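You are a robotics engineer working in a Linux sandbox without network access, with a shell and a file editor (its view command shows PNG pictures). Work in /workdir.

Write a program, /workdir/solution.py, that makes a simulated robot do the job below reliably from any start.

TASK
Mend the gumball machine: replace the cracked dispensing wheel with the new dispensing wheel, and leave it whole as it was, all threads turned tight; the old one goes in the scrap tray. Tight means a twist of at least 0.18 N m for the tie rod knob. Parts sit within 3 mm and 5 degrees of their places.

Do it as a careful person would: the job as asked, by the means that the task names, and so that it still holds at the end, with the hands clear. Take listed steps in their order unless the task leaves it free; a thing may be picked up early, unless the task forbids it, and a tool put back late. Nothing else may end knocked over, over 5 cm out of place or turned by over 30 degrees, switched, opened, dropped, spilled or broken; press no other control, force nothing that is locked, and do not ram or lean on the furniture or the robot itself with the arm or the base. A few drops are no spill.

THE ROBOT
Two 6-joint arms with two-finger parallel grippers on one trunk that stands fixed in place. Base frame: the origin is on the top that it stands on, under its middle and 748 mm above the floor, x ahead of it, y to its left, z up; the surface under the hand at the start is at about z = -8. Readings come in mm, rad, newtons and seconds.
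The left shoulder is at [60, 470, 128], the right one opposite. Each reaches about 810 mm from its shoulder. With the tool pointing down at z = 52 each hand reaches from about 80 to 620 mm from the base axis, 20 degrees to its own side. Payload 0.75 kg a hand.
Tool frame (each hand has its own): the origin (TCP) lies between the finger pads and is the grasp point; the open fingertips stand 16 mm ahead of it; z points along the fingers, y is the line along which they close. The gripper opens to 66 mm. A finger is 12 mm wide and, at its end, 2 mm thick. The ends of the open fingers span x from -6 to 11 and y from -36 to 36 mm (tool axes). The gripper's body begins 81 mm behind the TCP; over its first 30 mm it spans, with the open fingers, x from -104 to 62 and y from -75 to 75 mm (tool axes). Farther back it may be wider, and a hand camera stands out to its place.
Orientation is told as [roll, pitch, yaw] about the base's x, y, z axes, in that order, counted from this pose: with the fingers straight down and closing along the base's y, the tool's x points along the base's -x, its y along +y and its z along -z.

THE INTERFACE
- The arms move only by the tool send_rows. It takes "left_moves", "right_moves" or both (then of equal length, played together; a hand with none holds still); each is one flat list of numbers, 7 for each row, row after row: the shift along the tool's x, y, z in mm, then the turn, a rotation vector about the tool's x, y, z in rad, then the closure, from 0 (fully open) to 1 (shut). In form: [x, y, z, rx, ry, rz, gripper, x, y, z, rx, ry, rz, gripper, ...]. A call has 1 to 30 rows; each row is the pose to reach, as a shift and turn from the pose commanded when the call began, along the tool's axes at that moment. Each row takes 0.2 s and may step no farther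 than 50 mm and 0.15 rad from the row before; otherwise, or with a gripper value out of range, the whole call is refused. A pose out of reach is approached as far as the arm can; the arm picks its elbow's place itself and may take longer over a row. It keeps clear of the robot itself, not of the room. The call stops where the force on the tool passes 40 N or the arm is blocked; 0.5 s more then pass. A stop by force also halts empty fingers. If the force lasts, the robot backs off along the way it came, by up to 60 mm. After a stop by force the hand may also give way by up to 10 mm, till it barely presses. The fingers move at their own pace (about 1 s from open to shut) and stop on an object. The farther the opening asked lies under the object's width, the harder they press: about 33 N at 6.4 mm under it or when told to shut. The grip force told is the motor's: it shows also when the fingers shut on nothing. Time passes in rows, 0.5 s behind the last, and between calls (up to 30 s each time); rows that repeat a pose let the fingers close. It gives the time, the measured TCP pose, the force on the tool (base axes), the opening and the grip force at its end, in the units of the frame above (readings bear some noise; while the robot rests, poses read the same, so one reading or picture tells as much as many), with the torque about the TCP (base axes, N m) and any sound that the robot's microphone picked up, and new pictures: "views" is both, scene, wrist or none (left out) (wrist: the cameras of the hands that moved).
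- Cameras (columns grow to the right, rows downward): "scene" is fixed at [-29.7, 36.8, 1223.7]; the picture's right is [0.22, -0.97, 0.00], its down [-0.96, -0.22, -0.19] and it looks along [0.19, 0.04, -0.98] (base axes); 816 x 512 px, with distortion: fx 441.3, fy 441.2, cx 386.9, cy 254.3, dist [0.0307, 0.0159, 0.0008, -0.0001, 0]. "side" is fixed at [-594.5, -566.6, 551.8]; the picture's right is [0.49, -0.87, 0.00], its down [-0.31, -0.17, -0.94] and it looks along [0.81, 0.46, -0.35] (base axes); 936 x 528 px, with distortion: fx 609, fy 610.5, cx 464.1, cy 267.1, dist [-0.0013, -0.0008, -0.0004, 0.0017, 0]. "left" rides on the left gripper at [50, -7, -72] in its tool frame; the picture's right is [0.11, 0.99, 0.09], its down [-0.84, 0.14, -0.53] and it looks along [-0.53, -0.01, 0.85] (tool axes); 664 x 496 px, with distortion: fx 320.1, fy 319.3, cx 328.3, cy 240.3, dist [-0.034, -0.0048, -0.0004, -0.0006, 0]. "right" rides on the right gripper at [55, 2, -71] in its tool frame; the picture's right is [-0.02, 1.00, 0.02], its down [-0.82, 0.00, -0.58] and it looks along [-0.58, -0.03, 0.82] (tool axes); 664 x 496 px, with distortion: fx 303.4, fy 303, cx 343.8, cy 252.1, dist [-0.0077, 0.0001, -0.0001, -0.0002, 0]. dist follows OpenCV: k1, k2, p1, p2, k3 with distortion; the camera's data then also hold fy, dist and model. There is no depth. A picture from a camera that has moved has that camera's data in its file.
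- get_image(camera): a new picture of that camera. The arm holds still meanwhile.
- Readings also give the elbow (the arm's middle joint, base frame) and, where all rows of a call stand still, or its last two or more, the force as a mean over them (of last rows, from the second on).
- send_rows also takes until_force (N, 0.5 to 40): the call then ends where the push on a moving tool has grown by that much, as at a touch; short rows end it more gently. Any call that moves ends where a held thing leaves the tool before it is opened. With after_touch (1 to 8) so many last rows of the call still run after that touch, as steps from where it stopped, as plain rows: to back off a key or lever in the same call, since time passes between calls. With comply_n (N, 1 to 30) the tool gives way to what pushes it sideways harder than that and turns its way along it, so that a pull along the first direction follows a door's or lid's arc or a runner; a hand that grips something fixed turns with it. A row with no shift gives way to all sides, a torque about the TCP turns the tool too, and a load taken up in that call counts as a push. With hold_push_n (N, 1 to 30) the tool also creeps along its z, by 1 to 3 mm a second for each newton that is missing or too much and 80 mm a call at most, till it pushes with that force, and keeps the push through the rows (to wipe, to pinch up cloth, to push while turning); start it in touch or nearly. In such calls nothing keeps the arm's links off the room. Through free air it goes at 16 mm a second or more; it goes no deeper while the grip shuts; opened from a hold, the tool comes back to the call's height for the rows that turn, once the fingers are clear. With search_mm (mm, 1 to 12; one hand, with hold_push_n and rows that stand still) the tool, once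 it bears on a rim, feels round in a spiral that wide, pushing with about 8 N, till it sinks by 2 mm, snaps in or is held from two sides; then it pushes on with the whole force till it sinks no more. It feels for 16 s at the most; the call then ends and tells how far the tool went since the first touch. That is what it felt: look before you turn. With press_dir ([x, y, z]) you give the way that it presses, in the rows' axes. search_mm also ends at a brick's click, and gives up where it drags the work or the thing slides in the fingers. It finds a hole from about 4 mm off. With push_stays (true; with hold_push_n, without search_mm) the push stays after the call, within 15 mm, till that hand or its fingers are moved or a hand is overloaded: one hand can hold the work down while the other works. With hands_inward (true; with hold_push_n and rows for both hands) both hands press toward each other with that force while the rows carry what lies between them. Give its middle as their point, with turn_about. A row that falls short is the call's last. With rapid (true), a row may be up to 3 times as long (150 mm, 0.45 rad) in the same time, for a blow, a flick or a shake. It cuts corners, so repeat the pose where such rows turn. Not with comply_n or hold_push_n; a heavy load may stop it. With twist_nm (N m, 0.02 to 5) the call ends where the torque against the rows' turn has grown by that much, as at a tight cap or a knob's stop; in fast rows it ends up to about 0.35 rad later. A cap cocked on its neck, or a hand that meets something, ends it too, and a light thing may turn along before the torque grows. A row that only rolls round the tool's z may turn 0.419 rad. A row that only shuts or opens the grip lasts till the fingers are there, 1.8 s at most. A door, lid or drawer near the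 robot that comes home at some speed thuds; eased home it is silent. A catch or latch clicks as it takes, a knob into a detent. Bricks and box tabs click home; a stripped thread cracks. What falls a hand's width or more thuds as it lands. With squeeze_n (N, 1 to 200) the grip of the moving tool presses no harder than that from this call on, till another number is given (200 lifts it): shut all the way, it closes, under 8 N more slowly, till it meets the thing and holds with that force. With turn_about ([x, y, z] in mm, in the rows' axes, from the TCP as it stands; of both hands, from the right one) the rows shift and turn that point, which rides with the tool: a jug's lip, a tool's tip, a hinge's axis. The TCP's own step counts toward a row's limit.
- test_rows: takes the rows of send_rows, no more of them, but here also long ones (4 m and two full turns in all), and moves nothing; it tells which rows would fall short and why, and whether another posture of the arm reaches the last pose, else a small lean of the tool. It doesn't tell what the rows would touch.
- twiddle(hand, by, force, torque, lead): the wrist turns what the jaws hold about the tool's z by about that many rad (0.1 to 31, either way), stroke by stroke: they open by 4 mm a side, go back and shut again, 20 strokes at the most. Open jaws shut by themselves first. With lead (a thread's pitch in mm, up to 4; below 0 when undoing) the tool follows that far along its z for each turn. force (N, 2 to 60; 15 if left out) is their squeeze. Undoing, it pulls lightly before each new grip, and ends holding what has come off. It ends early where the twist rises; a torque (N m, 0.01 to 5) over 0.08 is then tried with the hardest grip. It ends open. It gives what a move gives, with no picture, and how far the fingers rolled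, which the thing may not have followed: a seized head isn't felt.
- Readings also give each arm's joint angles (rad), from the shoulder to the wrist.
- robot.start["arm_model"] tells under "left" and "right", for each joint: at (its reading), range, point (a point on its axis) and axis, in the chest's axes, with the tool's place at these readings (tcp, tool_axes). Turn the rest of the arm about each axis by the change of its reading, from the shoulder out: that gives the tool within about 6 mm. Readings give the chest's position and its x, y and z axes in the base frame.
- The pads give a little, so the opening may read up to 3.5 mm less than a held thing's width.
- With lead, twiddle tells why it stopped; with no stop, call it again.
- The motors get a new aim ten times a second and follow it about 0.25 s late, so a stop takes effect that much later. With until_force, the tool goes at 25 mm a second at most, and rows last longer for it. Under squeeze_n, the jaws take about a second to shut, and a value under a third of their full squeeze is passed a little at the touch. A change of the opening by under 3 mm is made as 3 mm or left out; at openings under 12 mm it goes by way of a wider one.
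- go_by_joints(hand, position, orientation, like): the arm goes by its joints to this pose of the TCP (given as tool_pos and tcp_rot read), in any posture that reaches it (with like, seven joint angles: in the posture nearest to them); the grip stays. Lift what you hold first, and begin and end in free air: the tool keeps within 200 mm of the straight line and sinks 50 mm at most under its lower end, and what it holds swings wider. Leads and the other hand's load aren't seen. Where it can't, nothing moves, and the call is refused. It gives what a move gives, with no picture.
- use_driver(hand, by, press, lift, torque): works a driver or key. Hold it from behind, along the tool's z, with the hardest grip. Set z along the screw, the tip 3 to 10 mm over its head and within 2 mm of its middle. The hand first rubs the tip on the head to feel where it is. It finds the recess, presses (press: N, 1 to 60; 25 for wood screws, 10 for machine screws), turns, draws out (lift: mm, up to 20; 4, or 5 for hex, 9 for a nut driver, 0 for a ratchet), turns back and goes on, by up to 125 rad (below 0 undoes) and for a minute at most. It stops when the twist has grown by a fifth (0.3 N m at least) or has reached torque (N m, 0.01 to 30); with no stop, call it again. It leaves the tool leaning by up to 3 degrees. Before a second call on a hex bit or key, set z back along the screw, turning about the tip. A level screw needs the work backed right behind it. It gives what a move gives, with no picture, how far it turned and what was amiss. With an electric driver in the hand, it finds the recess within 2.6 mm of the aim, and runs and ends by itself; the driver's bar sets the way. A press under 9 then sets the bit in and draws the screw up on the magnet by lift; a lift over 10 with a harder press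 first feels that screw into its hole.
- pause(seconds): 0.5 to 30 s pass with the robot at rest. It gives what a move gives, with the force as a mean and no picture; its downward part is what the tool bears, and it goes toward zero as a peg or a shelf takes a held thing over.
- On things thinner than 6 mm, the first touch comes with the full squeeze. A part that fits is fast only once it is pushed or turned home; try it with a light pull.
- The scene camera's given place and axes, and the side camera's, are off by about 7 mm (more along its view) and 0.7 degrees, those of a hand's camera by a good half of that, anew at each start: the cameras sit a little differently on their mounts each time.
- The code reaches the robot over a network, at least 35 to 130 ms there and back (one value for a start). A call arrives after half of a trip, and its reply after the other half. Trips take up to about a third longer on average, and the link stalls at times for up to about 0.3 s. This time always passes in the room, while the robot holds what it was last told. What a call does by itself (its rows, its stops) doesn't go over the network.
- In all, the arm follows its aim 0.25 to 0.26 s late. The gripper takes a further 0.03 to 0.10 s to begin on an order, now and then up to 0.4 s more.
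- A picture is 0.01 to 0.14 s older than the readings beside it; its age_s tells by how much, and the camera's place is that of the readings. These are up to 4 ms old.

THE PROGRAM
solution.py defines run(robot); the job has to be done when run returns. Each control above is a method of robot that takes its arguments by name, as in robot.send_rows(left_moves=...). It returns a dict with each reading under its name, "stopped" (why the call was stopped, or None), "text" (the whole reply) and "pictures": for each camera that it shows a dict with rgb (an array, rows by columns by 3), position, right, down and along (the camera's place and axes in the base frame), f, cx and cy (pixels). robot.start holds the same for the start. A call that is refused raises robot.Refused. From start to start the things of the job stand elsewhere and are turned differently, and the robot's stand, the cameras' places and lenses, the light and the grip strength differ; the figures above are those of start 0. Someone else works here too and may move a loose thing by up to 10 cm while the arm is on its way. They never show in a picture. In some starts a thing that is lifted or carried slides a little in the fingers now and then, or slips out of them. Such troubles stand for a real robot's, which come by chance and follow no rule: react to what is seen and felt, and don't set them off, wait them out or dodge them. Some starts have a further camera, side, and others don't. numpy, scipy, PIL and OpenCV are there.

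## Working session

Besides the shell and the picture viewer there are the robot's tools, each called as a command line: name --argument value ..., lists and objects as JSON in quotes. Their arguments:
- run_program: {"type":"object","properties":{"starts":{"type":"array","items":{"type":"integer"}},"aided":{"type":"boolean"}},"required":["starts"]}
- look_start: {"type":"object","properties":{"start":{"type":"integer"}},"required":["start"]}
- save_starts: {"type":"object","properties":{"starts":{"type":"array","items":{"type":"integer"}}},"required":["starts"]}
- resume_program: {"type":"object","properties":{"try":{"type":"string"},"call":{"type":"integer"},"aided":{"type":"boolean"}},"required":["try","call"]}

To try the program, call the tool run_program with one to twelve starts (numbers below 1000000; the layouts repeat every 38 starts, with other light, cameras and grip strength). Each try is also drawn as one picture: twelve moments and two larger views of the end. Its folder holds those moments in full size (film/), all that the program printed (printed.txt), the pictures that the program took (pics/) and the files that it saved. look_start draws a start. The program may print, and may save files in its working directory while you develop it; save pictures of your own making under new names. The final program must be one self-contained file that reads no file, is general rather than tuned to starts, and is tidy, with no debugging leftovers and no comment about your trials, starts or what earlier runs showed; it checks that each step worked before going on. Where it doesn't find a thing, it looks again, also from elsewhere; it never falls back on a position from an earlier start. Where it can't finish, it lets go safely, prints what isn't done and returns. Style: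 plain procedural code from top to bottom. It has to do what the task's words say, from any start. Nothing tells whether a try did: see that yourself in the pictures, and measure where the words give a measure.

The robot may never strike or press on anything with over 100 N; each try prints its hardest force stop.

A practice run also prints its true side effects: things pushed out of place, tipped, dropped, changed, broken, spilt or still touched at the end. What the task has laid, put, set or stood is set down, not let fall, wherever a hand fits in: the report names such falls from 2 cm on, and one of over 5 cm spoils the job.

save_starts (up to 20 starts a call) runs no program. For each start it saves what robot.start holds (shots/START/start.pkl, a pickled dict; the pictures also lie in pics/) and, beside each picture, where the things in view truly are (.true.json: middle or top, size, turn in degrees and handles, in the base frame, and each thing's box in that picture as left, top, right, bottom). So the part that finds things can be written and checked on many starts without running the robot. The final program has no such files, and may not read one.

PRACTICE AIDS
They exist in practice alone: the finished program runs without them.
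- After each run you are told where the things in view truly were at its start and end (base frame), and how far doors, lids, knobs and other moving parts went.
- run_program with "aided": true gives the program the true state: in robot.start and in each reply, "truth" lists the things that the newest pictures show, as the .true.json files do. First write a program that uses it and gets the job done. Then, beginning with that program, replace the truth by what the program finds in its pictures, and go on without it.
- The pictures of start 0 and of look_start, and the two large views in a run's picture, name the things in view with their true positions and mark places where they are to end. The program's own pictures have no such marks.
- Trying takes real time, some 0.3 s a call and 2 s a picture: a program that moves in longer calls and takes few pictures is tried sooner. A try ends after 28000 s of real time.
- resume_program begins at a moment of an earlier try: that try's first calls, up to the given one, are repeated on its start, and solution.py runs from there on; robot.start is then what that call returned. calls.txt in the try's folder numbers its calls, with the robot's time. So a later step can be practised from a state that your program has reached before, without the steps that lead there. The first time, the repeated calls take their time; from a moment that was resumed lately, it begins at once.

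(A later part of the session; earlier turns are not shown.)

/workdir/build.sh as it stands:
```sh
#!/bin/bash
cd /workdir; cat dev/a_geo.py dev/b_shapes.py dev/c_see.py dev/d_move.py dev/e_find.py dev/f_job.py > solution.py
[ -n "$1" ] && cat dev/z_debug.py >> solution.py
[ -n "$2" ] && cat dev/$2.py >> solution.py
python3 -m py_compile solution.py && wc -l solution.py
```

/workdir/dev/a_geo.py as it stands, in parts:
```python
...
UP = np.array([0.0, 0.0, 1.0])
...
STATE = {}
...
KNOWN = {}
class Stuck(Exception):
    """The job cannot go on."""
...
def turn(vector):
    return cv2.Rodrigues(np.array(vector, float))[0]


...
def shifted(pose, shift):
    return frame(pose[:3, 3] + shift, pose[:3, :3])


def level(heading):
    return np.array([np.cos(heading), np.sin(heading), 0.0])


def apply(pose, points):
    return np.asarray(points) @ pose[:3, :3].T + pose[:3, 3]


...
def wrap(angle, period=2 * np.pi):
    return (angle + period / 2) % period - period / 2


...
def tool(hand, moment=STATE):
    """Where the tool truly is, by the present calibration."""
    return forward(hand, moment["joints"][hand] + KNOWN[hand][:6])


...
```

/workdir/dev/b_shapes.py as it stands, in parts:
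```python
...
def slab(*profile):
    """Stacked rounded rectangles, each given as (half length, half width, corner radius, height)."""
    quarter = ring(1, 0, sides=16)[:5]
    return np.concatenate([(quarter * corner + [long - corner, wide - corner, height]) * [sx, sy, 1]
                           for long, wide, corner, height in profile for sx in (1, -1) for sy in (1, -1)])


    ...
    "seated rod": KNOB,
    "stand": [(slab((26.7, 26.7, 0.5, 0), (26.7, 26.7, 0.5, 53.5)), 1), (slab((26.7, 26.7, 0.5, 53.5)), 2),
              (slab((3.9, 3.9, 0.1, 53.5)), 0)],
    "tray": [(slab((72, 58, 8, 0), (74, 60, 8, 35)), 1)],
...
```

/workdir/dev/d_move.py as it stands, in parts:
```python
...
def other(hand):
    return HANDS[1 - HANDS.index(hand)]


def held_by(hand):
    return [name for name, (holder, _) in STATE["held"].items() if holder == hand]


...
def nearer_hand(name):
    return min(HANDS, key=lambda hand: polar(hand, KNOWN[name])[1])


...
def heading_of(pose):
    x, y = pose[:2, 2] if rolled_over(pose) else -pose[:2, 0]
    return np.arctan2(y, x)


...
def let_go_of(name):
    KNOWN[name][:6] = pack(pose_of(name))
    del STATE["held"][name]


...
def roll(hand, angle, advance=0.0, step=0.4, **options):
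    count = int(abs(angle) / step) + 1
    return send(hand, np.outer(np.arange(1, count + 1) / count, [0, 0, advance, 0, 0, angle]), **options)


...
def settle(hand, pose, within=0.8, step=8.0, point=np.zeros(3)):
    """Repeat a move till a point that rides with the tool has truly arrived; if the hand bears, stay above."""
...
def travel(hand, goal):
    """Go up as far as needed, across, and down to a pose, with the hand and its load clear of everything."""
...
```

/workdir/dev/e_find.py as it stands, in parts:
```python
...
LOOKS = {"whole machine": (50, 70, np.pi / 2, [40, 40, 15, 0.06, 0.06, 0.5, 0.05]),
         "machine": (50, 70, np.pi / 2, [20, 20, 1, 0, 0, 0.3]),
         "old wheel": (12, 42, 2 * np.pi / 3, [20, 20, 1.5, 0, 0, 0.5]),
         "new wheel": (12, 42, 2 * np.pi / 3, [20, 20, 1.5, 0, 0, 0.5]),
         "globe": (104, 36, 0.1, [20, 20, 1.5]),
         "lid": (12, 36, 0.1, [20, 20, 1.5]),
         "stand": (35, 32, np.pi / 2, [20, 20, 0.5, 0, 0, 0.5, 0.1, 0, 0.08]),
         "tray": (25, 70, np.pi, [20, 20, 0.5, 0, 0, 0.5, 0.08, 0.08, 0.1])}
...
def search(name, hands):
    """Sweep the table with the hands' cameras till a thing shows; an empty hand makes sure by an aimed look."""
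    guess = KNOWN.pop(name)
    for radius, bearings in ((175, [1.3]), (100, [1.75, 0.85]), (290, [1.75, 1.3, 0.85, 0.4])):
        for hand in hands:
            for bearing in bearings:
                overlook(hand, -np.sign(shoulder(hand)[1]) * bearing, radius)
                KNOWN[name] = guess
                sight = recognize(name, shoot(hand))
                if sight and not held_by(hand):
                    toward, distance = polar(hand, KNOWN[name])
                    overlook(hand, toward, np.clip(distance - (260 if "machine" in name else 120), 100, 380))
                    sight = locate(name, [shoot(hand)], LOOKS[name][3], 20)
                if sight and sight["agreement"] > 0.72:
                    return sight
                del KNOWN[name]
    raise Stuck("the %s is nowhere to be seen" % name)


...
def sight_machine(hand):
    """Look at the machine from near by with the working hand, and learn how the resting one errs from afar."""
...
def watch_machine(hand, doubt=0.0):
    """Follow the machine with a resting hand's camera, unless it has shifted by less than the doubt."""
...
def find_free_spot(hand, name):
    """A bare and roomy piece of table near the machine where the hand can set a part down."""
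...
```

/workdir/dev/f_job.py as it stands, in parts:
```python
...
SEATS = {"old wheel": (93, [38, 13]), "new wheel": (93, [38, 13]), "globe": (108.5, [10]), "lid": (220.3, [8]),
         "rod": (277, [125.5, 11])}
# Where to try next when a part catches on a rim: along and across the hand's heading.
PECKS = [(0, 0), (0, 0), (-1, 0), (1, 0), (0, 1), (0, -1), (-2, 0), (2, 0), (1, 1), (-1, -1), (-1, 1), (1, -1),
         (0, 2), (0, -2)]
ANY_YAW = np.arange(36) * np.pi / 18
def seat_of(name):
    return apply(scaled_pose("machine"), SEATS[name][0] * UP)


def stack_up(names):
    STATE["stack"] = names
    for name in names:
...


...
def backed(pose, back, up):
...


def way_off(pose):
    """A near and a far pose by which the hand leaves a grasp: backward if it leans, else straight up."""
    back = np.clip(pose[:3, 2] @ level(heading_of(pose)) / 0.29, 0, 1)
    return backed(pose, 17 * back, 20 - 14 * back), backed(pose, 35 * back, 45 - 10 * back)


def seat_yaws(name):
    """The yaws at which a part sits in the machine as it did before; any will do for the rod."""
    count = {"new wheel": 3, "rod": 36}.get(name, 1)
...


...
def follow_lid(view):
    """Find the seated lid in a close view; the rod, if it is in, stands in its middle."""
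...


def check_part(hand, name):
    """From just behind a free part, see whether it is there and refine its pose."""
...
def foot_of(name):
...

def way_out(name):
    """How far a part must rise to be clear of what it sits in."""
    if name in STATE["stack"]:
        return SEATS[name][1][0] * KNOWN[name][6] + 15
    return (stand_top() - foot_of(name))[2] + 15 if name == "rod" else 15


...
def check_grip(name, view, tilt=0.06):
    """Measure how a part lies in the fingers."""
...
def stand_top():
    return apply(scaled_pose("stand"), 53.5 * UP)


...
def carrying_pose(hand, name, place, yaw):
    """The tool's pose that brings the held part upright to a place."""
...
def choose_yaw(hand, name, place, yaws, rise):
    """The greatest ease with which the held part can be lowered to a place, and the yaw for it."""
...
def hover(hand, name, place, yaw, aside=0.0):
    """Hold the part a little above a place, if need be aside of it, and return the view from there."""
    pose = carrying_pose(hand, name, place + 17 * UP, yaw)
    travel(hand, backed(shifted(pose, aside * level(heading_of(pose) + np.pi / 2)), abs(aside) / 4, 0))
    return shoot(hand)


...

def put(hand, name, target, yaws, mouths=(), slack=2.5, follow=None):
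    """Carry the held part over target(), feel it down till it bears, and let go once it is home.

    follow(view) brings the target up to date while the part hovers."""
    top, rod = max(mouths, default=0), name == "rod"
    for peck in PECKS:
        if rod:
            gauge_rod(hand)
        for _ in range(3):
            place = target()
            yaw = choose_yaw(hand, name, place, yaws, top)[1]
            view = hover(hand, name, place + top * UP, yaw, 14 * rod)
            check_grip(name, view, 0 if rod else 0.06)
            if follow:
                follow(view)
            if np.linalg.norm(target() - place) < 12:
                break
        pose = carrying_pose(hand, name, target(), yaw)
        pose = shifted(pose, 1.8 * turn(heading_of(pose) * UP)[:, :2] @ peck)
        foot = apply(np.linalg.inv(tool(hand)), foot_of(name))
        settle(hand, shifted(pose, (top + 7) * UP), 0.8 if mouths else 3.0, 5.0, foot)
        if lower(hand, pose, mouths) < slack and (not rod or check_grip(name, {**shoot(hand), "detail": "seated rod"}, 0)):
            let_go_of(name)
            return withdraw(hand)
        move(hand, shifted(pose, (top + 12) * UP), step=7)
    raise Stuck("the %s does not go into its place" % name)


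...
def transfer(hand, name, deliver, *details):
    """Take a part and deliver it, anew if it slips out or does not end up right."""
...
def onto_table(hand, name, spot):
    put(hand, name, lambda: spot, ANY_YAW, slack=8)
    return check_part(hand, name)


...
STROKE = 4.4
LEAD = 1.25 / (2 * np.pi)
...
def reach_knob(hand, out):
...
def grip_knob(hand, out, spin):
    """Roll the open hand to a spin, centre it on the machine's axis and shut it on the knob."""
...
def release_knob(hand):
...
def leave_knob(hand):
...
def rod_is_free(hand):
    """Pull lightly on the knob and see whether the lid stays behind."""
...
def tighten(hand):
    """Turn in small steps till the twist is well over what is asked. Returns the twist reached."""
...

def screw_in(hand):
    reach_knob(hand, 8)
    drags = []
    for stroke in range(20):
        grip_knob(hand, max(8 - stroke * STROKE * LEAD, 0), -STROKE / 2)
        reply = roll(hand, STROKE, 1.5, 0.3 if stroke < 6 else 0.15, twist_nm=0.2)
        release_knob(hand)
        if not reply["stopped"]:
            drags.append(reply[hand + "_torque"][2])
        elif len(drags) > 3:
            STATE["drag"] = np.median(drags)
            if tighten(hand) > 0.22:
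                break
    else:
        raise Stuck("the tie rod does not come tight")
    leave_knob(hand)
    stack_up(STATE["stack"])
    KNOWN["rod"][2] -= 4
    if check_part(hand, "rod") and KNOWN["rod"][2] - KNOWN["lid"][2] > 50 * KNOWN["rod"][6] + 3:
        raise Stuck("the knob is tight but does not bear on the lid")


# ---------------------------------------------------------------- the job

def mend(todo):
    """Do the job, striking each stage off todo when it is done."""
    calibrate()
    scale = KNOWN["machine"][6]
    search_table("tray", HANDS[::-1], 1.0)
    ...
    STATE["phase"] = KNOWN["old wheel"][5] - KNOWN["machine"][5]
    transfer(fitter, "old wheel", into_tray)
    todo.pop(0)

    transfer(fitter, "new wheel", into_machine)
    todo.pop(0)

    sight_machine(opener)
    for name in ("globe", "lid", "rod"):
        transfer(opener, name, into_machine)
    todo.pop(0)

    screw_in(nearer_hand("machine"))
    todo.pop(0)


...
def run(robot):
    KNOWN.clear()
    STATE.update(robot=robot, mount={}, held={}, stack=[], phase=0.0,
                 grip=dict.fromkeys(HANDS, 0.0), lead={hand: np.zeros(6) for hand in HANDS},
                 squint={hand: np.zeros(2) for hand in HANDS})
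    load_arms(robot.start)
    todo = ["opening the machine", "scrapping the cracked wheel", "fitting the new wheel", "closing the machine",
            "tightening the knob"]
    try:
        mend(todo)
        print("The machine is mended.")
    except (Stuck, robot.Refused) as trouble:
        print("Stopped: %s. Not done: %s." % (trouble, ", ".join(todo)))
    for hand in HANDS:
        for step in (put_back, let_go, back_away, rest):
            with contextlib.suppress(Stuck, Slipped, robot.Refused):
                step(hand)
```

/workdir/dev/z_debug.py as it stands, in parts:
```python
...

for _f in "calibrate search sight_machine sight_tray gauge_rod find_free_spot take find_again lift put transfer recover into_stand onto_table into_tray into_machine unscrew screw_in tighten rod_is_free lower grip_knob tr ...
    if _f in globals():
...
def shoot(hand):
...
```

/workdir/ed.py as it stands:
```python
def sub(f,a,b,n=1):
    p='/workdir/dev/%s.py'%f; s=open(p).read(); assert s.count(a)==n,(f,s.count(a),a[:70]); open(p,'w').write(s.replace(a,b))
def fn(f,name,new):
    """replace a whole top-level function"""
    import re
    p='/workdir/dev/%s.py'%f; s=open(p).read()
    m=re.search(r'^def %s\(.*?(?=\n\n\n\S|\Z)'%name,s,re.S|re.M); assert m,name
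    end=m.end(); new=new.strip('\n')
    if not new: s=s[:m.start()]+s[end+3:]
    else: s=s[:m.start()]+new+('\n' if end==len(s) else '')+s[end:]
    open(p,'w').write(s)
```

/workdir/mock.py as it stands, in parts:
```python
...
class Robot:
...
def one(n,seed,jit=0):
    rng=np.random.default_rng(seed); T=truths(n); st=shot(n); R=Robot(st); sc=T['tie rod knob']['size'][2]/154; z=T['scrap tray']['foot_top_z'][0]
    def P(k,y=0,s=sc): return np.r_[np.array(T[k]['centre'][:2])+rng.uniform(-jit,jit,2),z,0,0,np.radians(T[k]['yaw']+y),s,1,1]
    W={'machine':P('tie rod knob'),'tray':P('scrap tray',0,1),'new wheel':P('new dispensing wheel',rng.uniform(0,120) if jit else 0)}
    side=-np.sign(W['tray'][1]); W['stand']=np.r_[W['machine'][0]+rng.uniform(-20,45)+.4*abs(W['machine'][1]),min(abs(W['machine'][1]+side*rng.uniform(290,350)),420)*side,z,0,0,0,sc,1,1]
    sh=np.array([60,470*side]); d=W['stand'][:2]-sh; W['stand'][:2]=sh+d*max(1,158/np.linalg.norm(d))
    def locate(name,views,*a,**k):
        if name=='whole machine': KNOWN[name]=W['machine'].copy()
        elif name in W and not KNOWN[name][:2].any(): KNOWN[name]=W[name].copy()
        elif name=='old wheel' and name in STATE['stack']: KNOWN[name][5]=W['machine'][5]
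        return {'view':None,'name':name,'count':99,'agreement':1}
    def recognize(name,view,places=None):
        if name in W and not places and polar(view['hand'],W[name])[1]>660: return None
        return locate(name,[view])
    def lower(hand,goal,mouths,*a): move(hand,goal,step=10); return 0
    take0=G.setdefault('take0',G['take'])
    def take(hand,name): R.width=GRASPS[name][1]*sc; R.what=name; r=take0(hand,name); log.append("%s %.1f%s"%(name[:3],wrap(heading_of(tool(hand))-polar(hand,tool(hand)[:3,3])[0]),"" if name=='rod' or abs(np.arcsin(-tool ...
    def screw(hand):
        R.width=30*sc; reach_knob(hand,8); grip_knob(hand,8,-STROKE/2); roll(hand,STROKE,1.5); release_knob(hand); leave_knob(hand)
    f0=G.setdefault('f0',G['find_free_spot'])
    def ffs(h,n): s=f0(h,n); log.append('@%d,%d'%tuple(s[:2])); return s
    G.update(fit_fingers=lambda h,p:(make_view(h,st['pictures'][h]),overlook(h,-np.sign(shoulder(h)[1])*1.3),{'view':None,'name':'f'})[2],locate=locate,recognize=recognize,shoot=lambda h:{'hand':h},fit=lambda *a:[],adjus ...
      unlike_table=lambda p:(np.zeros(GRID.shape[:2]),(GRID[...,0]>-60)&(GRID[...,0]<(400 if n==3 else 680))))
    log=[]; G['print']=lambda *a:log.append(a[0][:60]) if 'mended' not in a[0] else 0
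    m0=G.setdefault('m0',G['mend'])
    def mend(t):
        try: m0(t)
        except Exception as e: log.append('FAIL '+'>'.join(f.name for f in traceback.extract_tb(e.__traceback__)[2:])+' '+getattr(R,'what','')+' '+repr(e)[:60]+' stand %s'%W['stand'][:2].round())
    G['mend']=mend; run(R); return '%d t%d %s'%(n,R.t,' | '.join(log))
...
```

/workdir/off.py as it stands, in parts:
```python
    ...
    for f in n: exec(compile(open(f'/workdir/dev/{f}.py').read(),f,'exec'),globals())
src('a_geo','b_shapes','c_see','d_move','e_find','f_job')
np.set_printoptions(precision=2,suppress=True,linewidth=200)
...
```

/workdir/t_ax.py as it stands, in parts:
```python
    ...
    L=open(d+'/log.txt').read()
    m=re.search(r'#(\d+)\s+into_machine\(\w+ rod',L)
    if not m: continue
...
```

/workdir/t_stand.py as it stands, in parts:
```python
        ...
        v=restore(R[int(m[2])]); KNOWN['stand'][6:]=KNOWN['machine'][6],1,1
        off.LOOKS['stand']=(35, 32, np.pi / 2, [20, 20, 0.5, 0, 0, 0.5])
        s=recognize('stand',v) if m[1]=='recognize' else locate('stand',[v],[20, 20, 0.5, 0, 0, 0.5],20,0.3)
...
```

```bash
cd /workdir && cat > p1.py <<'E'
from ed import *
sub('b_shapes','''    "stand": [(slab((26.7, 26.7, 0.5, 0), (26.7, 26.7, 0.5, 53.5)), 1), (slab((26.7, 26.7, 0.5, 53.5)), 2),
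              (slab((3.9, 3.9, 0.1, 53.5)), 0)],''','''    "stand": [(slab((26.9, 26.9, 0.5, 0), (26.9, 26.9, 0.5, 53.3)), 1), (slab((26.9, 26.9, 0.5, 53.3)), 2),
              (slab((3.9, 3.9, 0.1, 53.3)), 0)],''')
sub('f_job','53.5 * UP','53.3 * UP')
sub('e_find','[20, 20, 0.5, 0, 0, 0.5, 0.1, 0, 0.08])','[20, 20, 0.5, 0, 0, 0.5])')
sub('e_find','''                sight = recognize(name, shoot(hand))
                if sight and not held_by(hand):''','''                sights = [recognize(name, shoot(hand))]
                if sights[0] and not held_by(hand):''')
sub('e_find','''                    sight = locate(name, [shoot(hand)], LOOKS[name][3], 20)
                if sight and sight["agreement"] > 0.72:
                    return sight
''','''                    sights.append(locate(name, [shoot(hand)], LOOKS[name][3], 20))
                if all(sights) and np.mean([sight["agreement"] for sight in sights]) > 0.72:
                    return sights[-1]
''')
sub('f_job','''        if lower(hand, pose, mouths) < slack and (not rod or check_grip(name, {**shoot(hand), "detail": "seated rod"}, 0)):
            let_go_of(name)
''','''        home = descend(hand, pose, mouths) < slack
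        if home and (not rod or check_grip(name, {**shoot(hand), "detail": "seated rod"}, 0)):
            let_go_of(name)
''')
sub('f_job','def put(hand, name, target, yaws, mouths=(), slack=2.5, follow=None):','def put(hand, name, target, yaws, mouths, slack, follow=None, descend=lower):')
sub('f_job','ANY_YAW, slack=8)','ANY_YAW, [], 8)')
fn('f_job','into_machine','''
def lower_rod(hand, pose, mouths):
    """Pass the rod through the lid, draw lid and globe to the machine's axis with it, and feel for the thread."""
    if lower(hand, shifted(pose, 35 * UP), [mouths[0] - 35]) > -10:
        return mouths[0]
    pose = shifted(pose, (KNOWN["machine"] - KNOWN["lid"])[:3] * [1, 1, 0])
    for peck in PECKS[1:6]:
        goal = nudged(pose, 3 * peck)
        settle(hand, shifted(goal, 14 * UP), 1.0, 5.0, foot_in_hand(hand, "rod"))
        height = lower(hand, goal, mouths[1:])
        if height < 2.5:
            return height
    return mouths[1]


def into_machine(hand, name):
    def follow(view):
        watch_machine(other(hand), 8)
        if name == "rod":
            follow_lid(view)

    def target():
        below = KNOWN["globe"] if name == "lid" else KNOWN["lid"] if name == "rod" else KNOWN["machine"]
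        return np.r_[below[:2], seat_of(name)[2]]

    mouths = [mouth * KNOWN[name][6] for mouth in SEATS[name][1]]
    if name != "rod" and choose_yaw(hand, name, target(), seat_yaws(name), mouths[0])[0] < -12:
        # Held as it is, the part cannot be seated; it is taken anew from a better place.
        onto_table(hand, name, find_free_spot(hand, name))
        return False
    put(hand, name, target, seat_yaws(name), mouths, 3.5, follow, lower_rod if name == "rod" else lower)
    STATE["stack"].append(name)
    if name == "rod":
        return True
    seen = locate(name, [shoot(hand)], [5, 5, 3, 0.05, 0.05, 0.2 * (name == "new wheel")], 20)
    off = KNOWN[name][:3] - target()
    turned = np.abs(wrap(KNOWN[name][5] - seat_yaws(name))).min()
    return seen and np.abs(off).max() < 4.5 and np.hypot(*KNOWN[name][3:5]) < 0.05 and turned < 0.06
''')
sub('f_job','''        pose = carrying_pose(hand, name, target(), yaw)
        pose = shifted(pose, 1.8 * turn(heading_of(pose) * UP)[:, :2] @ peck)
        foot = apply(np.linalg.inv(tool(hand)), foot_of(name))
        settle(hand, shifted(pose, (top + 7) * UP), 0.8 if mouths else 3.0, 5.0, foot)
''','''        pose = nudged(carrying_pose(hand, name, target(), yaw), 1.8 * peck)
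        settle(hand, shifted(pose, (top + 7) * UP), 0.8 if mouths else 3.0, 5.0, foot_in_hand(hand, name))
''')
sub('f_job','''PECKS = [(0, 0), (0, 0), (-1, 0), (1, 0), (0, 1), (0, -1), (-2, 0), (2, 0), (1, 1), (-1, -1), (-1, 1), (1, -1),
         (0, 2), (0, -2)]''','''PECKS = np.array([(0, 0), (0, 0), (-1, 0), (1, 0), (0, 1), (0, -1), (-2, 0), (2, 0), (1, 1), (-1, -1), (-1, 1),
                  (1, -1), (0, 2), (0, -2)])''')
sub('f_job','''def way_off(pose):''','''def nudged(pose, along_and_across):
    return shifted(pose, turn(heading_of(pose) * UP)[:, :2] @ along_and_across)


def way_off(pose):''')
sub('f_job','''def way_out(name):''','''def foot_in_hand(hand, name):
    return apply(np.linalg.inv(tool(hand)), foot_of(name))


def way_out(name):''')
sub('f_job','''    travel(hand, backed(shifted(pose, aside * level(heading_of(pose) + np.pi / 2)), abs(aside) / 4, 0))''','''    travel(hand, nudged(pose, [-abs(aside) / 4, aside]))''')
fn('f_job','screw_in','''
def screw_in(hand):
    """Turn the rod in till it is tight, and tell whether its thread took."""
    reach_knob(hand, 8)
    drags = []
    for stroke in range(20):
        grip_knob(hand, max(8 - stroke * STROKE * LEAD, 0), -STROKE / 2)
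        reply = roll(hand, STROKE, 1.5, 0.3 if stroke < 6 else 0.15, twist_nm=0.2)
        free = stroke == 2 and rod_is_free(hand)
        release_knob(hand)
        if free:
            leave_knob(hand)
            return False
        if not reply["stopped"]:
            drags.append(reply[hand + "_torque"][2])
        elif len(drags) > 3:
            STATE["drag"] = np.median(drags)
            if tighten(hand) > 0.22:
                break
    else:
        raise Stuck("the tie rod does not come tight")
    leave_knob(hand)
    stack_up(STATE["stack"])
    KNOWN["rod"][2] -= 4
    if check_part(hand, "rod") and KNOWN["rod"][2] - KNOWN["lid"][2] > 50 * KNOWN["rod"][6] + 3:
        raise Stuck("the knob is tight but does not bear on the lid")
    return True
''')
sub('f_job','''    for name in ("globe", "lid", "rod"):
        transfer(opener, name, into_machine)
    todo.pop(0)

    screw_in(nearer_hand("machine"))
    todo.pop(0)
''','''    for name in ("globe", "lid"):
        transfer(opener, name, into_machine)
    todo.pop(0)

    for _ in range(3):
        transfer(opener, "rod", into_machine)
        if screw_in(nearer_hand("machine")):
            return
        sight_machine(opener)
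    raise Stuck("the tie rod's thread does not take")
''')
sub('f_job','"tightening the knob"]','"screwing the tie rod tight"]')
sub('z_debug','tighten rod_is_free lower ','tighten rod_is_free lower_rod lower ')
E
python3 p1.py && cat mock.py | head -120
```

```text
# kinematic mock: perfect robot, perfect vision; finds reach / clearance problems on all layouts
from off import *
import off,traceback
G=vars(off)
class Robot:
    class Refused(Exception): pass
    def __init__(s,start): s.start=start; s.r={k:v for k,v in start.items() if k!='pictures'}; s.r['stopped']=None; s.t=0; s.minroom=(99,''); s.cmd={}
    def send_rows(s,twist_nm=None,**k):
        h='left' if 'left_moves' in k else 'right'; rows=np.reshape(k[h+'_moves'],(-1,7)); assert len(rows)<=30
        qa=STATE['joints'][h]; q=s.cmd.get(h,qa); p0=forward(h,q); db=np.array([4.5,8,8.5,2.3,2.5,5])/1000; last=np.eye(4); lo,hi=STATE['arm'][h]['range'].T
        for r in rows:
            f=frame(r[:3],turn(r[3:6])); d=np.linalg.inv(last)@f; last=f; w=turn_vector(d[:3,:3])
            if np.linalg.norm(d[:3,3])>50 or np.linalg.norm(w)>(.419 if np.abs(w[:2]).max()<1e-6 else .15): raise s.Refused('step')
            qa=q-np.clip(q-qa,-db,db); q,miss=inverse(h,p0@f,q)
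            if miss>6 or (q<lo-.02).any() or (q>hi+.02).any(): raise Exception('reach %s %s'%(q,miss))
        s.cmd[h]=q; db=np.array([4.5,np.clip(polar(h,p0[:3,3])[1]/55,3,9),8.5,2.3,2.5,5])/1000; q=q-np.clip(q-qa,-db,db)
        p=forward(h,q); r=dict(s.r); r[h+'_tool_pos']=p[:3,3]; r[h+'_tcp_rot']=Rotation.from_matrix(p[:3,:3]@DOWNWARD).as_euler('xyz')
        r[h+'_joint angles']=np.insert(q*STATE['arm'][h]['sense'],2,0); r[h+'_finger_gap']=66*(1-rows[-1,6]) if rows[-1,6]<1 else s.width
        s.t+=.6+.2*len(rows); s.r=r; return r
def one(n,seed,jit=0):
    rng=np.random.default_rng(seed); T=truths(n); st=shot(n); R=Robot(st); sc=T['tie rod knob']['size'][2]/154; z=T['scrap tray']['foot_top_z'][0]
    def P(k,y=0,s=sc): return np.r_[np.array(T[k]['centre'][:2])+rng.uniform(-jit,jit,2),z,0,0,np.radians(T[k]['yaw']+y),s,1,1]
    W={'machine':P('tie rod knob'),'tray':P('scrap tray',0,1),'new wheel':P('new dispensing wheel',rng.uniform(0,120) if jit else 0)}
    side=-np.sign(W['tray'][1]); W['stand']=np.r_[W['machine'][0]+rng.uniform(-20,45)+.4*abs(W['machine'][1]),min(abs(W['machine'][1]+side*rng.uniform(290,350)),420)*side,z,0,0,0,sc,1,1]
    sh=np.array([60,470*side]); d=W['stand'][:2]-sh; W['stand'][:2]=sh+d*max(1,158/np.linalg.norm(d))
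    def locate(name,views,*a,**k):
        if name=='whole machine': KNOWN[name]=W['machine'].copy()
        elif name in W and not KNOWN[name][:2].any(): KNOWN[name]=W[name].copy()
        elif name=='old wheel' and name in STATE['stack']: KNOWN[name][5]=W['machine'][5]
        return {'view':None,'name':name,'count':99,'agreement':1}
    def recognize(name,view,places=None):
        if name in W and not places and polar(view['hand'],W[name])[1]>660: return None
        return locate(name,[view])
    def lower(hand,goal,mouths,*a): move(hand,goal,step=10); return 0
    take0=G.setdefault('take0',G['take'])
    def take(hand,name): R.width=GRASPS[name][1]*sc; R.what=name; r=take0(hand,name); log.append("%s %.1f%s"%(name[:3],wrap(heading_of(tool(hand))-polar(hand,tool(hand)[:3,3])[0]),"" if name=='rod' or abs(np.arcsin(-tool(hand)[2,0])-GRASPS[name][2])<.1 else " LEAN%.2f"%-tool(hand)[2,0])); return r
    def screw(hand):
        R.width=30*sc; reach_knob(hand,8); grip_knob(hand,8,-STROKE/2); roll(hand,STROKE,1.5); release_knob(hand); leave_knob(hand)
    f0=G.setdefault('f0',G['find_free_spot'])
    def ffs(h,n): s=f0(h,n); log.append('@%d,%d'%tuple(s[:2])); return s
    G.update(fit_fingers=lambda h,p:(make_view(h,st['pictures'][h]),overlook(h,-np.sign(shoulder(h)[1])*1.3),{'view':None,'name':'f'})[2],locate=locate,recognize=recognize,shoot=lambda h:{'hand':h},fit=lambda *a:[],adjust=lambda *a:0,plan_view=lambda *a:0,lower=lower,take=take,unscrew=screw,screw_in=screw,find_free_spot=ffs,
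      unlike_table=lambda p:(np.zeros(GRID.shape[:2]),(GRID[...,0]>-60)&(GRID[...,0]<(400 if n==3 else 680))))
    log=[]; G['print']=lambda *a:log.append(a[0][:60]) if 'mended' not in a[0] else 0
    m0=G.setdefault('m0',G['mend'])
    def mend(t):
        try: m0(t)
        except Exception as e: log.append('FAIL '+'>'.join(f.name for f in traceback.extract_tb(e.__traceback__)[2:])+' '+getattr(R,'what','')+' '+repr(e)[:60]+' stand %s'%W['stand'][:2].round())
    G['mend']=mend; run(R); return '%d t%d %s'%(n,R.t,' | '.join(log))
if __name__=='__main__':
    import builtins
    seed,jit=int(sys.argv[1]),float(sys.argv[2])
    for n in map(int,sys.argv[3:] or range(38)): builtins.print(one(n,seed*100+n,jit),flush=True)
```

```bash
cd /workdir && sed -i 's/move(hand,goal,step=10); return 0/move(hand,goal,step=10); return -15/; s/release_knob(hand); leave_knob(hand)$/release_knob(hand); leave_knob(hand); return True/' mock.py && python3 mock.py 1 0 0 3 8 && ./build.sh debug
```

```text
0 t363 rod -0.3 | @100,160 | lid -0.0 | @340,160 | glo 0.0 | old 0.0 | old -0.0 LEAN0.05 | new -0.3 | glo 0.0 | lid 0.5 | rod -1.1
3 t354 rod 0.5 | @280,-140 | lid -0.0 | @60,-180 | glo -0.0 | old -0.0 | old -0.0 LEAN0.05 | new 0.4 | glo -0.0 | lid -0.3 | rod 1.7
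8 t332 rod -0.6 | @120,160 | lid -0.0 | @320,160 | glo -0.0 | old -0.0 | new 0.0 LEAN0.05 | glo 0.0 | lid -0.5 | rod -1.4
1528 solution.py
```

run_program --starts '[8,2,16,25,28,29,30,33,5,17,20,3]' --aided true

```text
start 8: the program ran to its end; ended at 462 s after 338 calls; force stops 0; side effects: none; picture: runs/025_start8/film.png
truly, at the start (base frame, mm): new dispensing wheel middle [40.0, -273.0, 4.0], turned -39.0 degrees; machine globe middle [195.0, -23.0, 140.0], turned -96.0 degrees; machine lid middle [195.0, -23.0, 198.0], turned -96.0 degrees; tie rod knob middle [195.0, -23.0, 162.0], turned -96.0 degrees; cracked dispensing wheel middle [195.0, -23.0, 87.0], turned -96.0 degrees; gum scrap top [236.0, -294.0, -6.0], turned -81.0 degrees; machine leaflet middle [421.0, -151.0, 124.0], turned -86.0 degrees; scrap tray middle [236.0, -294.0, 9.0], turned -81.0 degrees; machine body middle [190.0, -22.0, 48.0], turned -96.0 degrees
truly, at the end (base frame, mm): new dispensing wheel middle [195.0, -24.0, 87.0], turned -96.0 degrees; machine globe middle [194.0, -23.0, 140.0], turned -99.0 degrees; machine lid middle [213.0, 218.0, 3.0], turned -56.0 degrees; tie rod knob middle [179.0, 294.0, 68.0], turned 145.0 degrees; cracked dispensing wheel middle [239.0, -290.0, 9.0], turned -120.0 degrees; gum scrap top [236.0, -294.0, -6.0], turned -81.0 degrees; scrap tray middle [236.0, -294.0, 9.0], turned -81.0 degrees; machine body middle [190.0, -24.0, 48.0], turned -96.0 degrees; machine leaflet middle [421.0, -151.0, 124.0], turned -86.0 degrees
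Stopped: the left arm finds no free way. Not done: closing the machine, screwing the tie rod tight.

start 2: the program ran to its end; ended at 604 s after 437 calls; force stops 0; side effects: none; picture: runs/025_start2/film.png
truly, at the start (base frame, mm): new dispensing wheel middle [12.0, -236.0, 13.0], turned -140.0 degrees; machine globe middle [201.0, -22.0, 153.0], turned -96.0 degrees; machine lid middle [201.0, -22.0, 214.0], turned -96.0 degrees; tie rod knob middle [201.0, -22.0, 176.0], turned -96.0 degrees; cracked dispensing wheel middle [201.0, -22.0, 99.0], turned -96.0 degrees; gum scrap top [254.0, -279.0, 2.0], turned -80.0 degrees; scrap tray middle [254.0, -279.0, 16.0], turned -80.0 degrees; machine leaflet middle [535.0, -266.0, 121.0], turned -97.0 degrees; machine body middle [196.0, -21.0, 58.0], turned -96.0 degrees
truly, at the end (base frame, mm): new dispensing wheel middle [201.0, -18.0, 99.0], turned 143.0 degrees; machine globe middle [200.0, -18.0, 153.0], turned -98.0 degrees; machine lid middle [201.0, -19.0, 214.0], turned -92.0 degrees; tie rod knob middle [201.0, -19.0, 176.0], turned -1.0 degrees; cracked dispensing wheel middle [254.0, -277.0, 17.0], turned -120.0 degrees; gum scrap top [254.0, -279.0, 2.0], turned -80.0 degrees; scrap tray middle [254.0, -279.0, 16.0], turned -80.0 degrees; machine body middle [196.0, -19.0, 58.0], turned -96.0 degrees
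The machine is mended.

start 16: the program ran to its end; ended at 642 s after 476 calls; force stops 0; side effects: none; picture: runs/025_start16/film.png
truly, at the start (base frame, mm): new dispensing wheel middle [81.0, -197.0, 13.0], turned -18.0 degrees; machine globe middle [188.0, -8.0, 159.0], turned -74.0 degrees; machine lid middle [188.0, -8.0, 221.0], turned -74.0 degrees; tie rod knob middle [188.0, -8.0, 182.0], turned -74.0 degrees; cracked dispensing wheel middle [188.0, -8.0, 102.0], turned -74.0 degrees; gum scrap top [223.0, -235.0, 2.0], turned -98.0 degrees; scrap tray middle [223.0, -235.0, 16.0], turned -98.0 degrees; machine leaflet middle [536.0, -185.0, 130.0], turned -103.0 degrees
truly, at the end (base frame, mm): new dispensing wheel middle [189.0, -8.0, 102.0], turned -77.0 degrees; machine globe middle [190.0, -8.0, 159.0], turned -76.0 degrees; machine lid middle [189.0, -9.0, 221.0], turned -77.0 degrees; tie rod knob middle [189.0, -8.0, 182.0], turned 67.0 degrees; cracked dispensing wheel middle [225.0, -232.0, 17.0], turned -90.0 degrees; gum scrap top [223.0, -235.0, 2.0], turned -98.0 degrees; scrap tray middle [223.0, -235.0, 16.0], turned -98.0 degrees; machine body middle [184.0, -10.0, 60.0], turned -77.0 degrees
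The machine is mended.

start 25: the program ran to its end; ended at 623 s after 441 calls; force stops 0; side effects: none; picture: runs/025_start25/film.png
truly, at the start (base frame, mm): new dispensing wheel middle [79.0, -202.0, 7.0], turned -85.0 degrees; machine globe middle [182.0, 25.0, 155.0], turned -93.0 degrees; machine lid middle [182.0, 25.0, 219.0], turned -93.0 degrees; tie rod knob middle [182.0, 25.0, 179.0], turned -93.0 degrees; cracked dispensing wheel middle [181.0, 25.0, 97.0], turned -93.0 degrees; gum scrap top [262.0, -245.0, -4.0], turned -90.0 degrees; machine leaflet middle [454.0, -186.0, 133.0], turned -80.0 degrees; scrap tray middle [262.0, -245.0, 10.0], turned -90.0 degrees; machine body middle [176.0, 26.0, 54.0], turned -93.0 degrees
truly, at the end (base frame, mm): new dispensing wheel middle [181.0, 26.0, 97.0], turned -92.0 degrees; machine globe middle [182.0, 25.0, 155.0], turned -94.0 degrees; machine lid middle [182.0, 25.0, 219.0], turned -87.0 degrees; tie rod knob middle [182.0, 26.0, 179.0], turned -119.0 degrees; cracked dispensing wheel middle [262.0, -246.0, 11.0], turned -119.0 degrees; gum scrap top [262.0, -245.0, -4.0], turned -90.0 degrees; scrap tray middle [262.0, -245.0, 10.0], turned -90.0 degrees; machine body middle [176.0, 26.0, 54.0], turned -93.0 degrees; machine leaflet middle [454.0, -186.0, 133.0], turned -80.0 degrees
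The machine is mended.

start 28: the program ran to its end; ended at 473 s after 330 calls; force stops 0; side effects: none; picture: runs/025_start28/film.png
truly, at the start (base frame, mm): new dispensing wheel middle [98.0, -224.0, 10.0], turned 97.0 degrees; machine globe middle [187.0, 0.0, 150.0], turned -78.0 degrees; machine lid middle [187.0, 0.0, 210.0], turned -78.0 degrees; tie rod knob middle [187.0, 0.0, 173.0], turned -78.0 degrees; cracked dispensing wheel middle [187.0, 0.0, 95.0], turned -78.0 degrees; gum scrap top [232.0, -263.0, -1.0], turned -80.0 degrees; scrap tray middle [232.0, -263.0, 13.0], turned -80.0 degrees; machine leaflet middle [505.0, -227.0, 127.0], turned -87.0 degrees; machine body middle [183.0, -1.0, 55.0], turned -78.0 degrees
truly, at the end (base frame, mm): new dispensing wheel middle [188.0, 0.0, 95.0], turned 42.0 degrees; machine globe middle [142.0, 114.0, 47.0], turned -42.0 degrees; machine lid middle [361.0, 100.0, 8.0], turned -47.0 degrees; tie rod knob middle [170.0, 344.0, 75.0], turned 111.0 degrees; cracked dispensing wheel middle [231.0, -265.0, 14.0], turned -100.0 degrees; gum scrap top [232.0, -263.0, -1.0], turned -80.0 degrees; scrap tray middle [232.0, -263.0, 13.0], turned -80.0 degrees; machine body middle [182.0, -1.0, 55.0], turned -78.0 degrees
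The globe slipped out of the fingers.
Stopped: the globe is nowhere to be seen. Not done: closing the machine, screwing the tie rod tight.

start 29: the program ran to its end; ended at 744 s after 604 calls; force stops 0; side effects: none; picture: runs/025_start29/film.png
truly, at the start (base frame, mm): new dispensing wheel middle [5.0, -156.0, 5.0], turned 6.0 degrees; machine globe middle [160.0, 10.0, 142.0], turned -94.0 degrees; machine lid middle [160.0, 10.0, 201.0], turned -94.0 degrees; tie rod knob middle [160.0, 10.0, 164.0], turned -94.0 degrees; cracked dispensing wheel middle [160.0, 10.0, 89.0], turned -94.0 degrees; gum scrap top [183.0, -253.0, -5.0], turned -98.0 degrees; machine leaflet middle [461.0, -148.0, 130.0], turned -81.0 degrees; scrap tray middle [183.0, -253.0, 9.0], turned -98.0 degrees
truly, at the end (base frame, mm): new dispensing wheel middle [162.0, 9.0, 89.0], turned 27.0 degrees; machine globe middle [161.0, 10.0, 142.0], turned -94.0 degrees; machine lid middle [160.0, 10.0, 201.0], turned -98.0 degrees; tie rod knob middle [161.0, 10.0, 164.0], turned 122.0 degrees; cracked dispensing wheel middle [174.0, -250.0, 10.0], turned -109.0 degrees; gum scrap top [183.0, -253.0, -5.0], turned -98.0 degrees; scrap tray middle [183.0, -253.0, 9.0], turned -98.0 degrees; machine body middle [157.0, 10.0, 49.0], turned -93.0 degrees
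The machine is mended.

start 30: the program ran to its end; ended at 663 s after 460 calls; force stops 0; side effects: none; picture: runs/025_start30/film.png
truly, at the start (base frame, mm): new dispensing wheel middle [49.0, -235.0, 10.0], turned -169.0 degrees; machine globe middle [190.0, -41.0, 144.0], turned -79.0 degrees; machine lid middle [190.0, -41.0, 202.0], turned -79.0 degrees; tie rod knob middle [190.0, -41.0, 166.0], turned -79.0 degrees; cracked dispensing wheel middle [190.0, -42.0, 92.0], turned -79.0 degrees; gum scrap top [225.0, -309.0, 0.0], turned -76.0 degrees; machine leaflet middle [498.0, -241.0, 131.0], turned -81.0 degrees; scrap tray middle [225.0, -309.0, 14.0], turned -76.0 degrees; machine body middle [186.0, -42.0, 53.0], turned -79.0 degrees
truly, at the end (base frame, mm): new dispensing wheel middle [188.0, -39.0, 92.0], turned 159.0 degrees; machine globe middle [188.0, -39.0, 144.0], turned -83.0 degrees; machine lid middle [188.0, -39.0, 202.0], turned 84.0 degrees; tie rod knob middle [188.0, -40.0, 166.0], turned -153.0 degrees; cracked dispensing wheel middle [226.0, -309.0, 14.0], turned -110.0 degrees; gum scrap top [225.0, -309.0, 0.0], turned -76.0 degrees; scrap tray middle [225.0, -309.0, 14.0], turned -76.0 degrees; machine body middle [183.0, -40.0, 53.0], turned -82.0 degrees
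The lid slipped out of the fingers.
The machine is mended.

start 33: the program ran to its end; ended at 320 s after 235 calls; force stops 0; side effects: none; picture: runs/025_start33/film.png
truly, at the start (base frame, mm): new dispensing wheel middle [45.0, -190.0, 13.0], turned 94.0 degrees; machine globe middle [147.0, 4.0, 159.0], turned -81.0 degrees; machine lid middle [147.0, 4.0, 222.0], turned -81.0 degrees; tie rod knob middle [147.0, 4.0, 183.0], turned -81.0 degrees; cracked dispensing wheel middle [147.0, 4.0, 102.0], turned -81.0 degrees; gum scrap top [177.0, -280.0, 2.0], turned -89.0 degrees; machine leaflet middle [424.0, -210.0, 137.0], turned -97.0 degrees; scrap tray middle [177.0, -280.0, 16.0], turned -89.0 degrees
truly, at the end (base frame, mm): new dispensing wheel middle [45.0, -190.0, 13.0], turned 94.0 degrees; machine globe middle [497.0, 133.0, 55.0], turned -107.0 degrees; machine lid middle [41.0, 178.0, 11.0], turned -81.0 degrees; tie rod knob middle [138.0, 321.0, 81.0], turned 106.0 degrees; cracked dispensing wheel middle [147.0, 3.0, 102.0], turned -81.0 degrees; gum scrap top [177.0, -280.0, 2.0], turned -89.0 degrees; scrap tray middle [177.0, -280.0, 16.0], turned -89.0 degrees; machine body middle [142.0, 2.0, 60.0], turned -81.0 degrees; machine leaflet middle [424.0, -210.0, 137.0], turned -97.0 degrees
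The globe slipped out of the fingers.
Stopped: the globe is nowhere to be seen. Not done: opening the machine, scrapping the cracked wheel, fitting the new wheel, closing the machine, screwing the tie rod tight.

start 5: the program ran to its end; ended at 650 s after 495 calls; force stops 0; side effects: none; picture: runs/025_start5/film.png
truly, at the start (base frame, mm): new dispensing wheel middle [30.0, -311.0, 7.0], turned -4.0 degrees; machine globe middle [170.0, -22.0, 158.0], turned -83.0 degrees; machine lid middle [170.0, -22.0, 224.0], turned -83.0 degrees; tie rod knob middle [170.0, -22.0, 183.0], turned -83.0 degrees; cracked dispensing wheel middle [170.0, -22.0, 99.0], turned -83.0 degrees; gum scrap top [229.0, -268.0, -5.0], turned -90.0 degrees; machine leaflet middle [433.0, -250.0, 125.0], turned -75.0 degrees; scrap tray middle [229.0, -268.0, 8.0], turned -90.0 degrees
truly, at the end (base frame, mm): new dispensing wheel middle [171.0, -22.0, 99.0], turned -83.0 degrees; machine globe middle [172.0, -20.0, 158.0], turned -83.0 degrees; machine lid middle [171.0, -21.0, 224.0], turned -86.0 degrees; tie rod knob middle [171.0, -22.0, 183.0], turned 149.0 degrees; cracked dispensing wheel middle [227.0, -270.0, 11.0], turned -112.0 degrees; gum scrap top [229.0, -268.0, -5.0], turned -90.0 degrees; scrap tray middle [229.0, -268.0, 8.0], turned -90.0 degrees; machine body middle [166.0, -22.0, 55.0], turned -83.0 degrees; machine leaflet middle [433.0, -250.0, 125.0], turned -75.0 degrees
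The machine is mended.

start 17: the program ran to its end; ended at 628 s after 450 calls; force stops 0; side effects: none; picture: runs/025_start17/film.png
truly, at the start (base frame, mm): new dispensing wheel middle [75.0, -295.0, 9.0], turned -79.0 degrees; machine globe middle [186.0, -59.0, 153.0], turned -89.0 degrees; machine lid middle [186.0, -59.0, 216.0], turned -89.0 degrees; tie rod knob middle [186.0, -59.0, 177.0], turned -89.0 degrees; cracked dispensing wheel middle [186.0, -59.0, 97.0], turned -89.0 degrees; gum scrap top [257.0, -300.0, -3.0], turned -89.0 degrees; scrap tray middle [257.0, -300.0, 11.0], turned -89.0 degrees; machine leaflet middle [512.0, -236.0, 120.0], turned -96.0 degrees; machine body middle [181.0, -59.0, 55.0], turned -89.0 degrees
truly, at the end (base frame, mm): new dispensing wheel middle [185.0, -57.0, 97.0], turned -89.0 degrees; machine globe middle [186.0, -57.0, 153.0], turned -90.0 degrees; machine lid middle [187.0, -57.0, 216.0], turned -93.0 degrees; tie rod knob middle [186.0, -58.0, 177.0], turned 85.0 degrees; cracked dispensing wheel middle [259.0, -298.0, 13.0], turned -120.0 degrees; gum scrap top [257.0, -300.0, -3.0], turned -89.0 degrees; scrap tray middle [257.0, -300.0, 11.0], turned -89.0 degrees; machine body middle [181.0, -58.0, 55.0], turned -89.0 degrees
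The machine is mended.

start 20: the program ran to its end; ended at 274 s after 182 calls; force stops 0; side effects: none; picture: runs/025_start20/film.png
truly, at the start (base frame, mm): new dispensing wheel middle [142.0, -109.0, 11.0], turned -126.0 degrees; machine globe middle [180.0, 14.0, 152.0], turned -89.0 degrees; machine lid middle [180.0, 14.0, 214.0], turned -89.0 degrees; tie rod knob middle [180.0, 14.0, 176.0], turned -89.0 degrees; cracked dispensing wheel middle [179.0, 14.0, 97.0], turned -89.0 degrees; gum scrap top [181.0, -263.0, -1.0], turned -105.0 degrees; machine leaflet middle [410.0, -277.0, 123.0], turned -82.0 degrees; scrap tray middle [181.0, -263.0, 13.0], turned -105.0 degrees; machine body middle [175.0, 14.0, 56.0], turned -89.0 degrees
truly, at the end (base frame, mm): new dispensing wheel middle [142.0, -109.0, 11.0], turned -126.0 degrees; machine globe middle [180.0, 14.0, 152.0], turned -85.0 degrees; machine lid middle [180.0, 14.0, 214.0], turned -85.0 degrees; tie rod knob middle [179.0, 13.0, 183.0], turned 161.0 degrees; cracked dispensing wheel middle [179.0, 13.0, 97.0], turned -85.0 degrees; gum scrap top [181.0, -263.0, -1.0], turned -105.0 degrees; scrap tray middle [181.0, -263.0, 13.0], turned -105.0 degrees; machine leaflet middle [410.0, -277.0, 123.0], turned -82.0 degrees; machine body middle [174.0, 13.0, 56.0], turned -85.0 degrees
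Stopped: the left arm finds no free way. Not done: opening the machine, scrapping the cracked wheel, fitting the new wheel, closing the machine, screwing the tie rod tight.

start 3: the program ran to its end; ended at 738 s after 547 calls; force stops 0; side effects: none; picture: runs/025_start3/film.png
truly, at the start (base frame, mm): new dispensing wheel middle [268.0, 180.0, 10.0], turned -69.0 degrees; machine globe middle [149.0, 10.0, 147.0], turned 88.0 degrees; machine lid middle [149.0, 10.0, 206.0], turned 88.0 degrees; tie rod knob middle [149.0, 10.0, 169.0], turned 88.0 degrees; cracked dispensing wheel middle [149.0, 10.0, 93.0], turned 88.0 degrees; gum scrap top [105.0, 270.0, -1.0], turned 105.0 degrees; scrap tray middle [105.0, 270.0, 13.0], turned 105.0 degrees; machine body middle [154.0, 10.0, 54.0], turned 88.0 degrees
truly, at the end (base frame, mm): new dispensing wheel middle [151.0, 12.0, 93.0], turned -150.0 degrees; machine globe middle [151.0, 13.0, 147.0], turned 88.0 degrees; machine lid middle [151.0, 12.0, 206.0], turned 93.0 degrees; tie rod knob middle [151.0, 11.0, 169.0], turned -165.0 degrees; cracked dispensing wheel middle [105.0, 274.0, 14.0], turned 88.0 degrees; gum scrap top [105.0, 270.0, -1.0], turned 105.0 degrees; scrap tray middle [105.0, 270.0, 13.0], turned 105.0 degrees; machine leaflet middle [-190.0, 119.0, 135.0], turned 89.0 degrees; machine body middle [156.0, 11.0, 54.0], turned 90.0 degrees
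The lid slipped out of the fingers.
The machine is mended.
```

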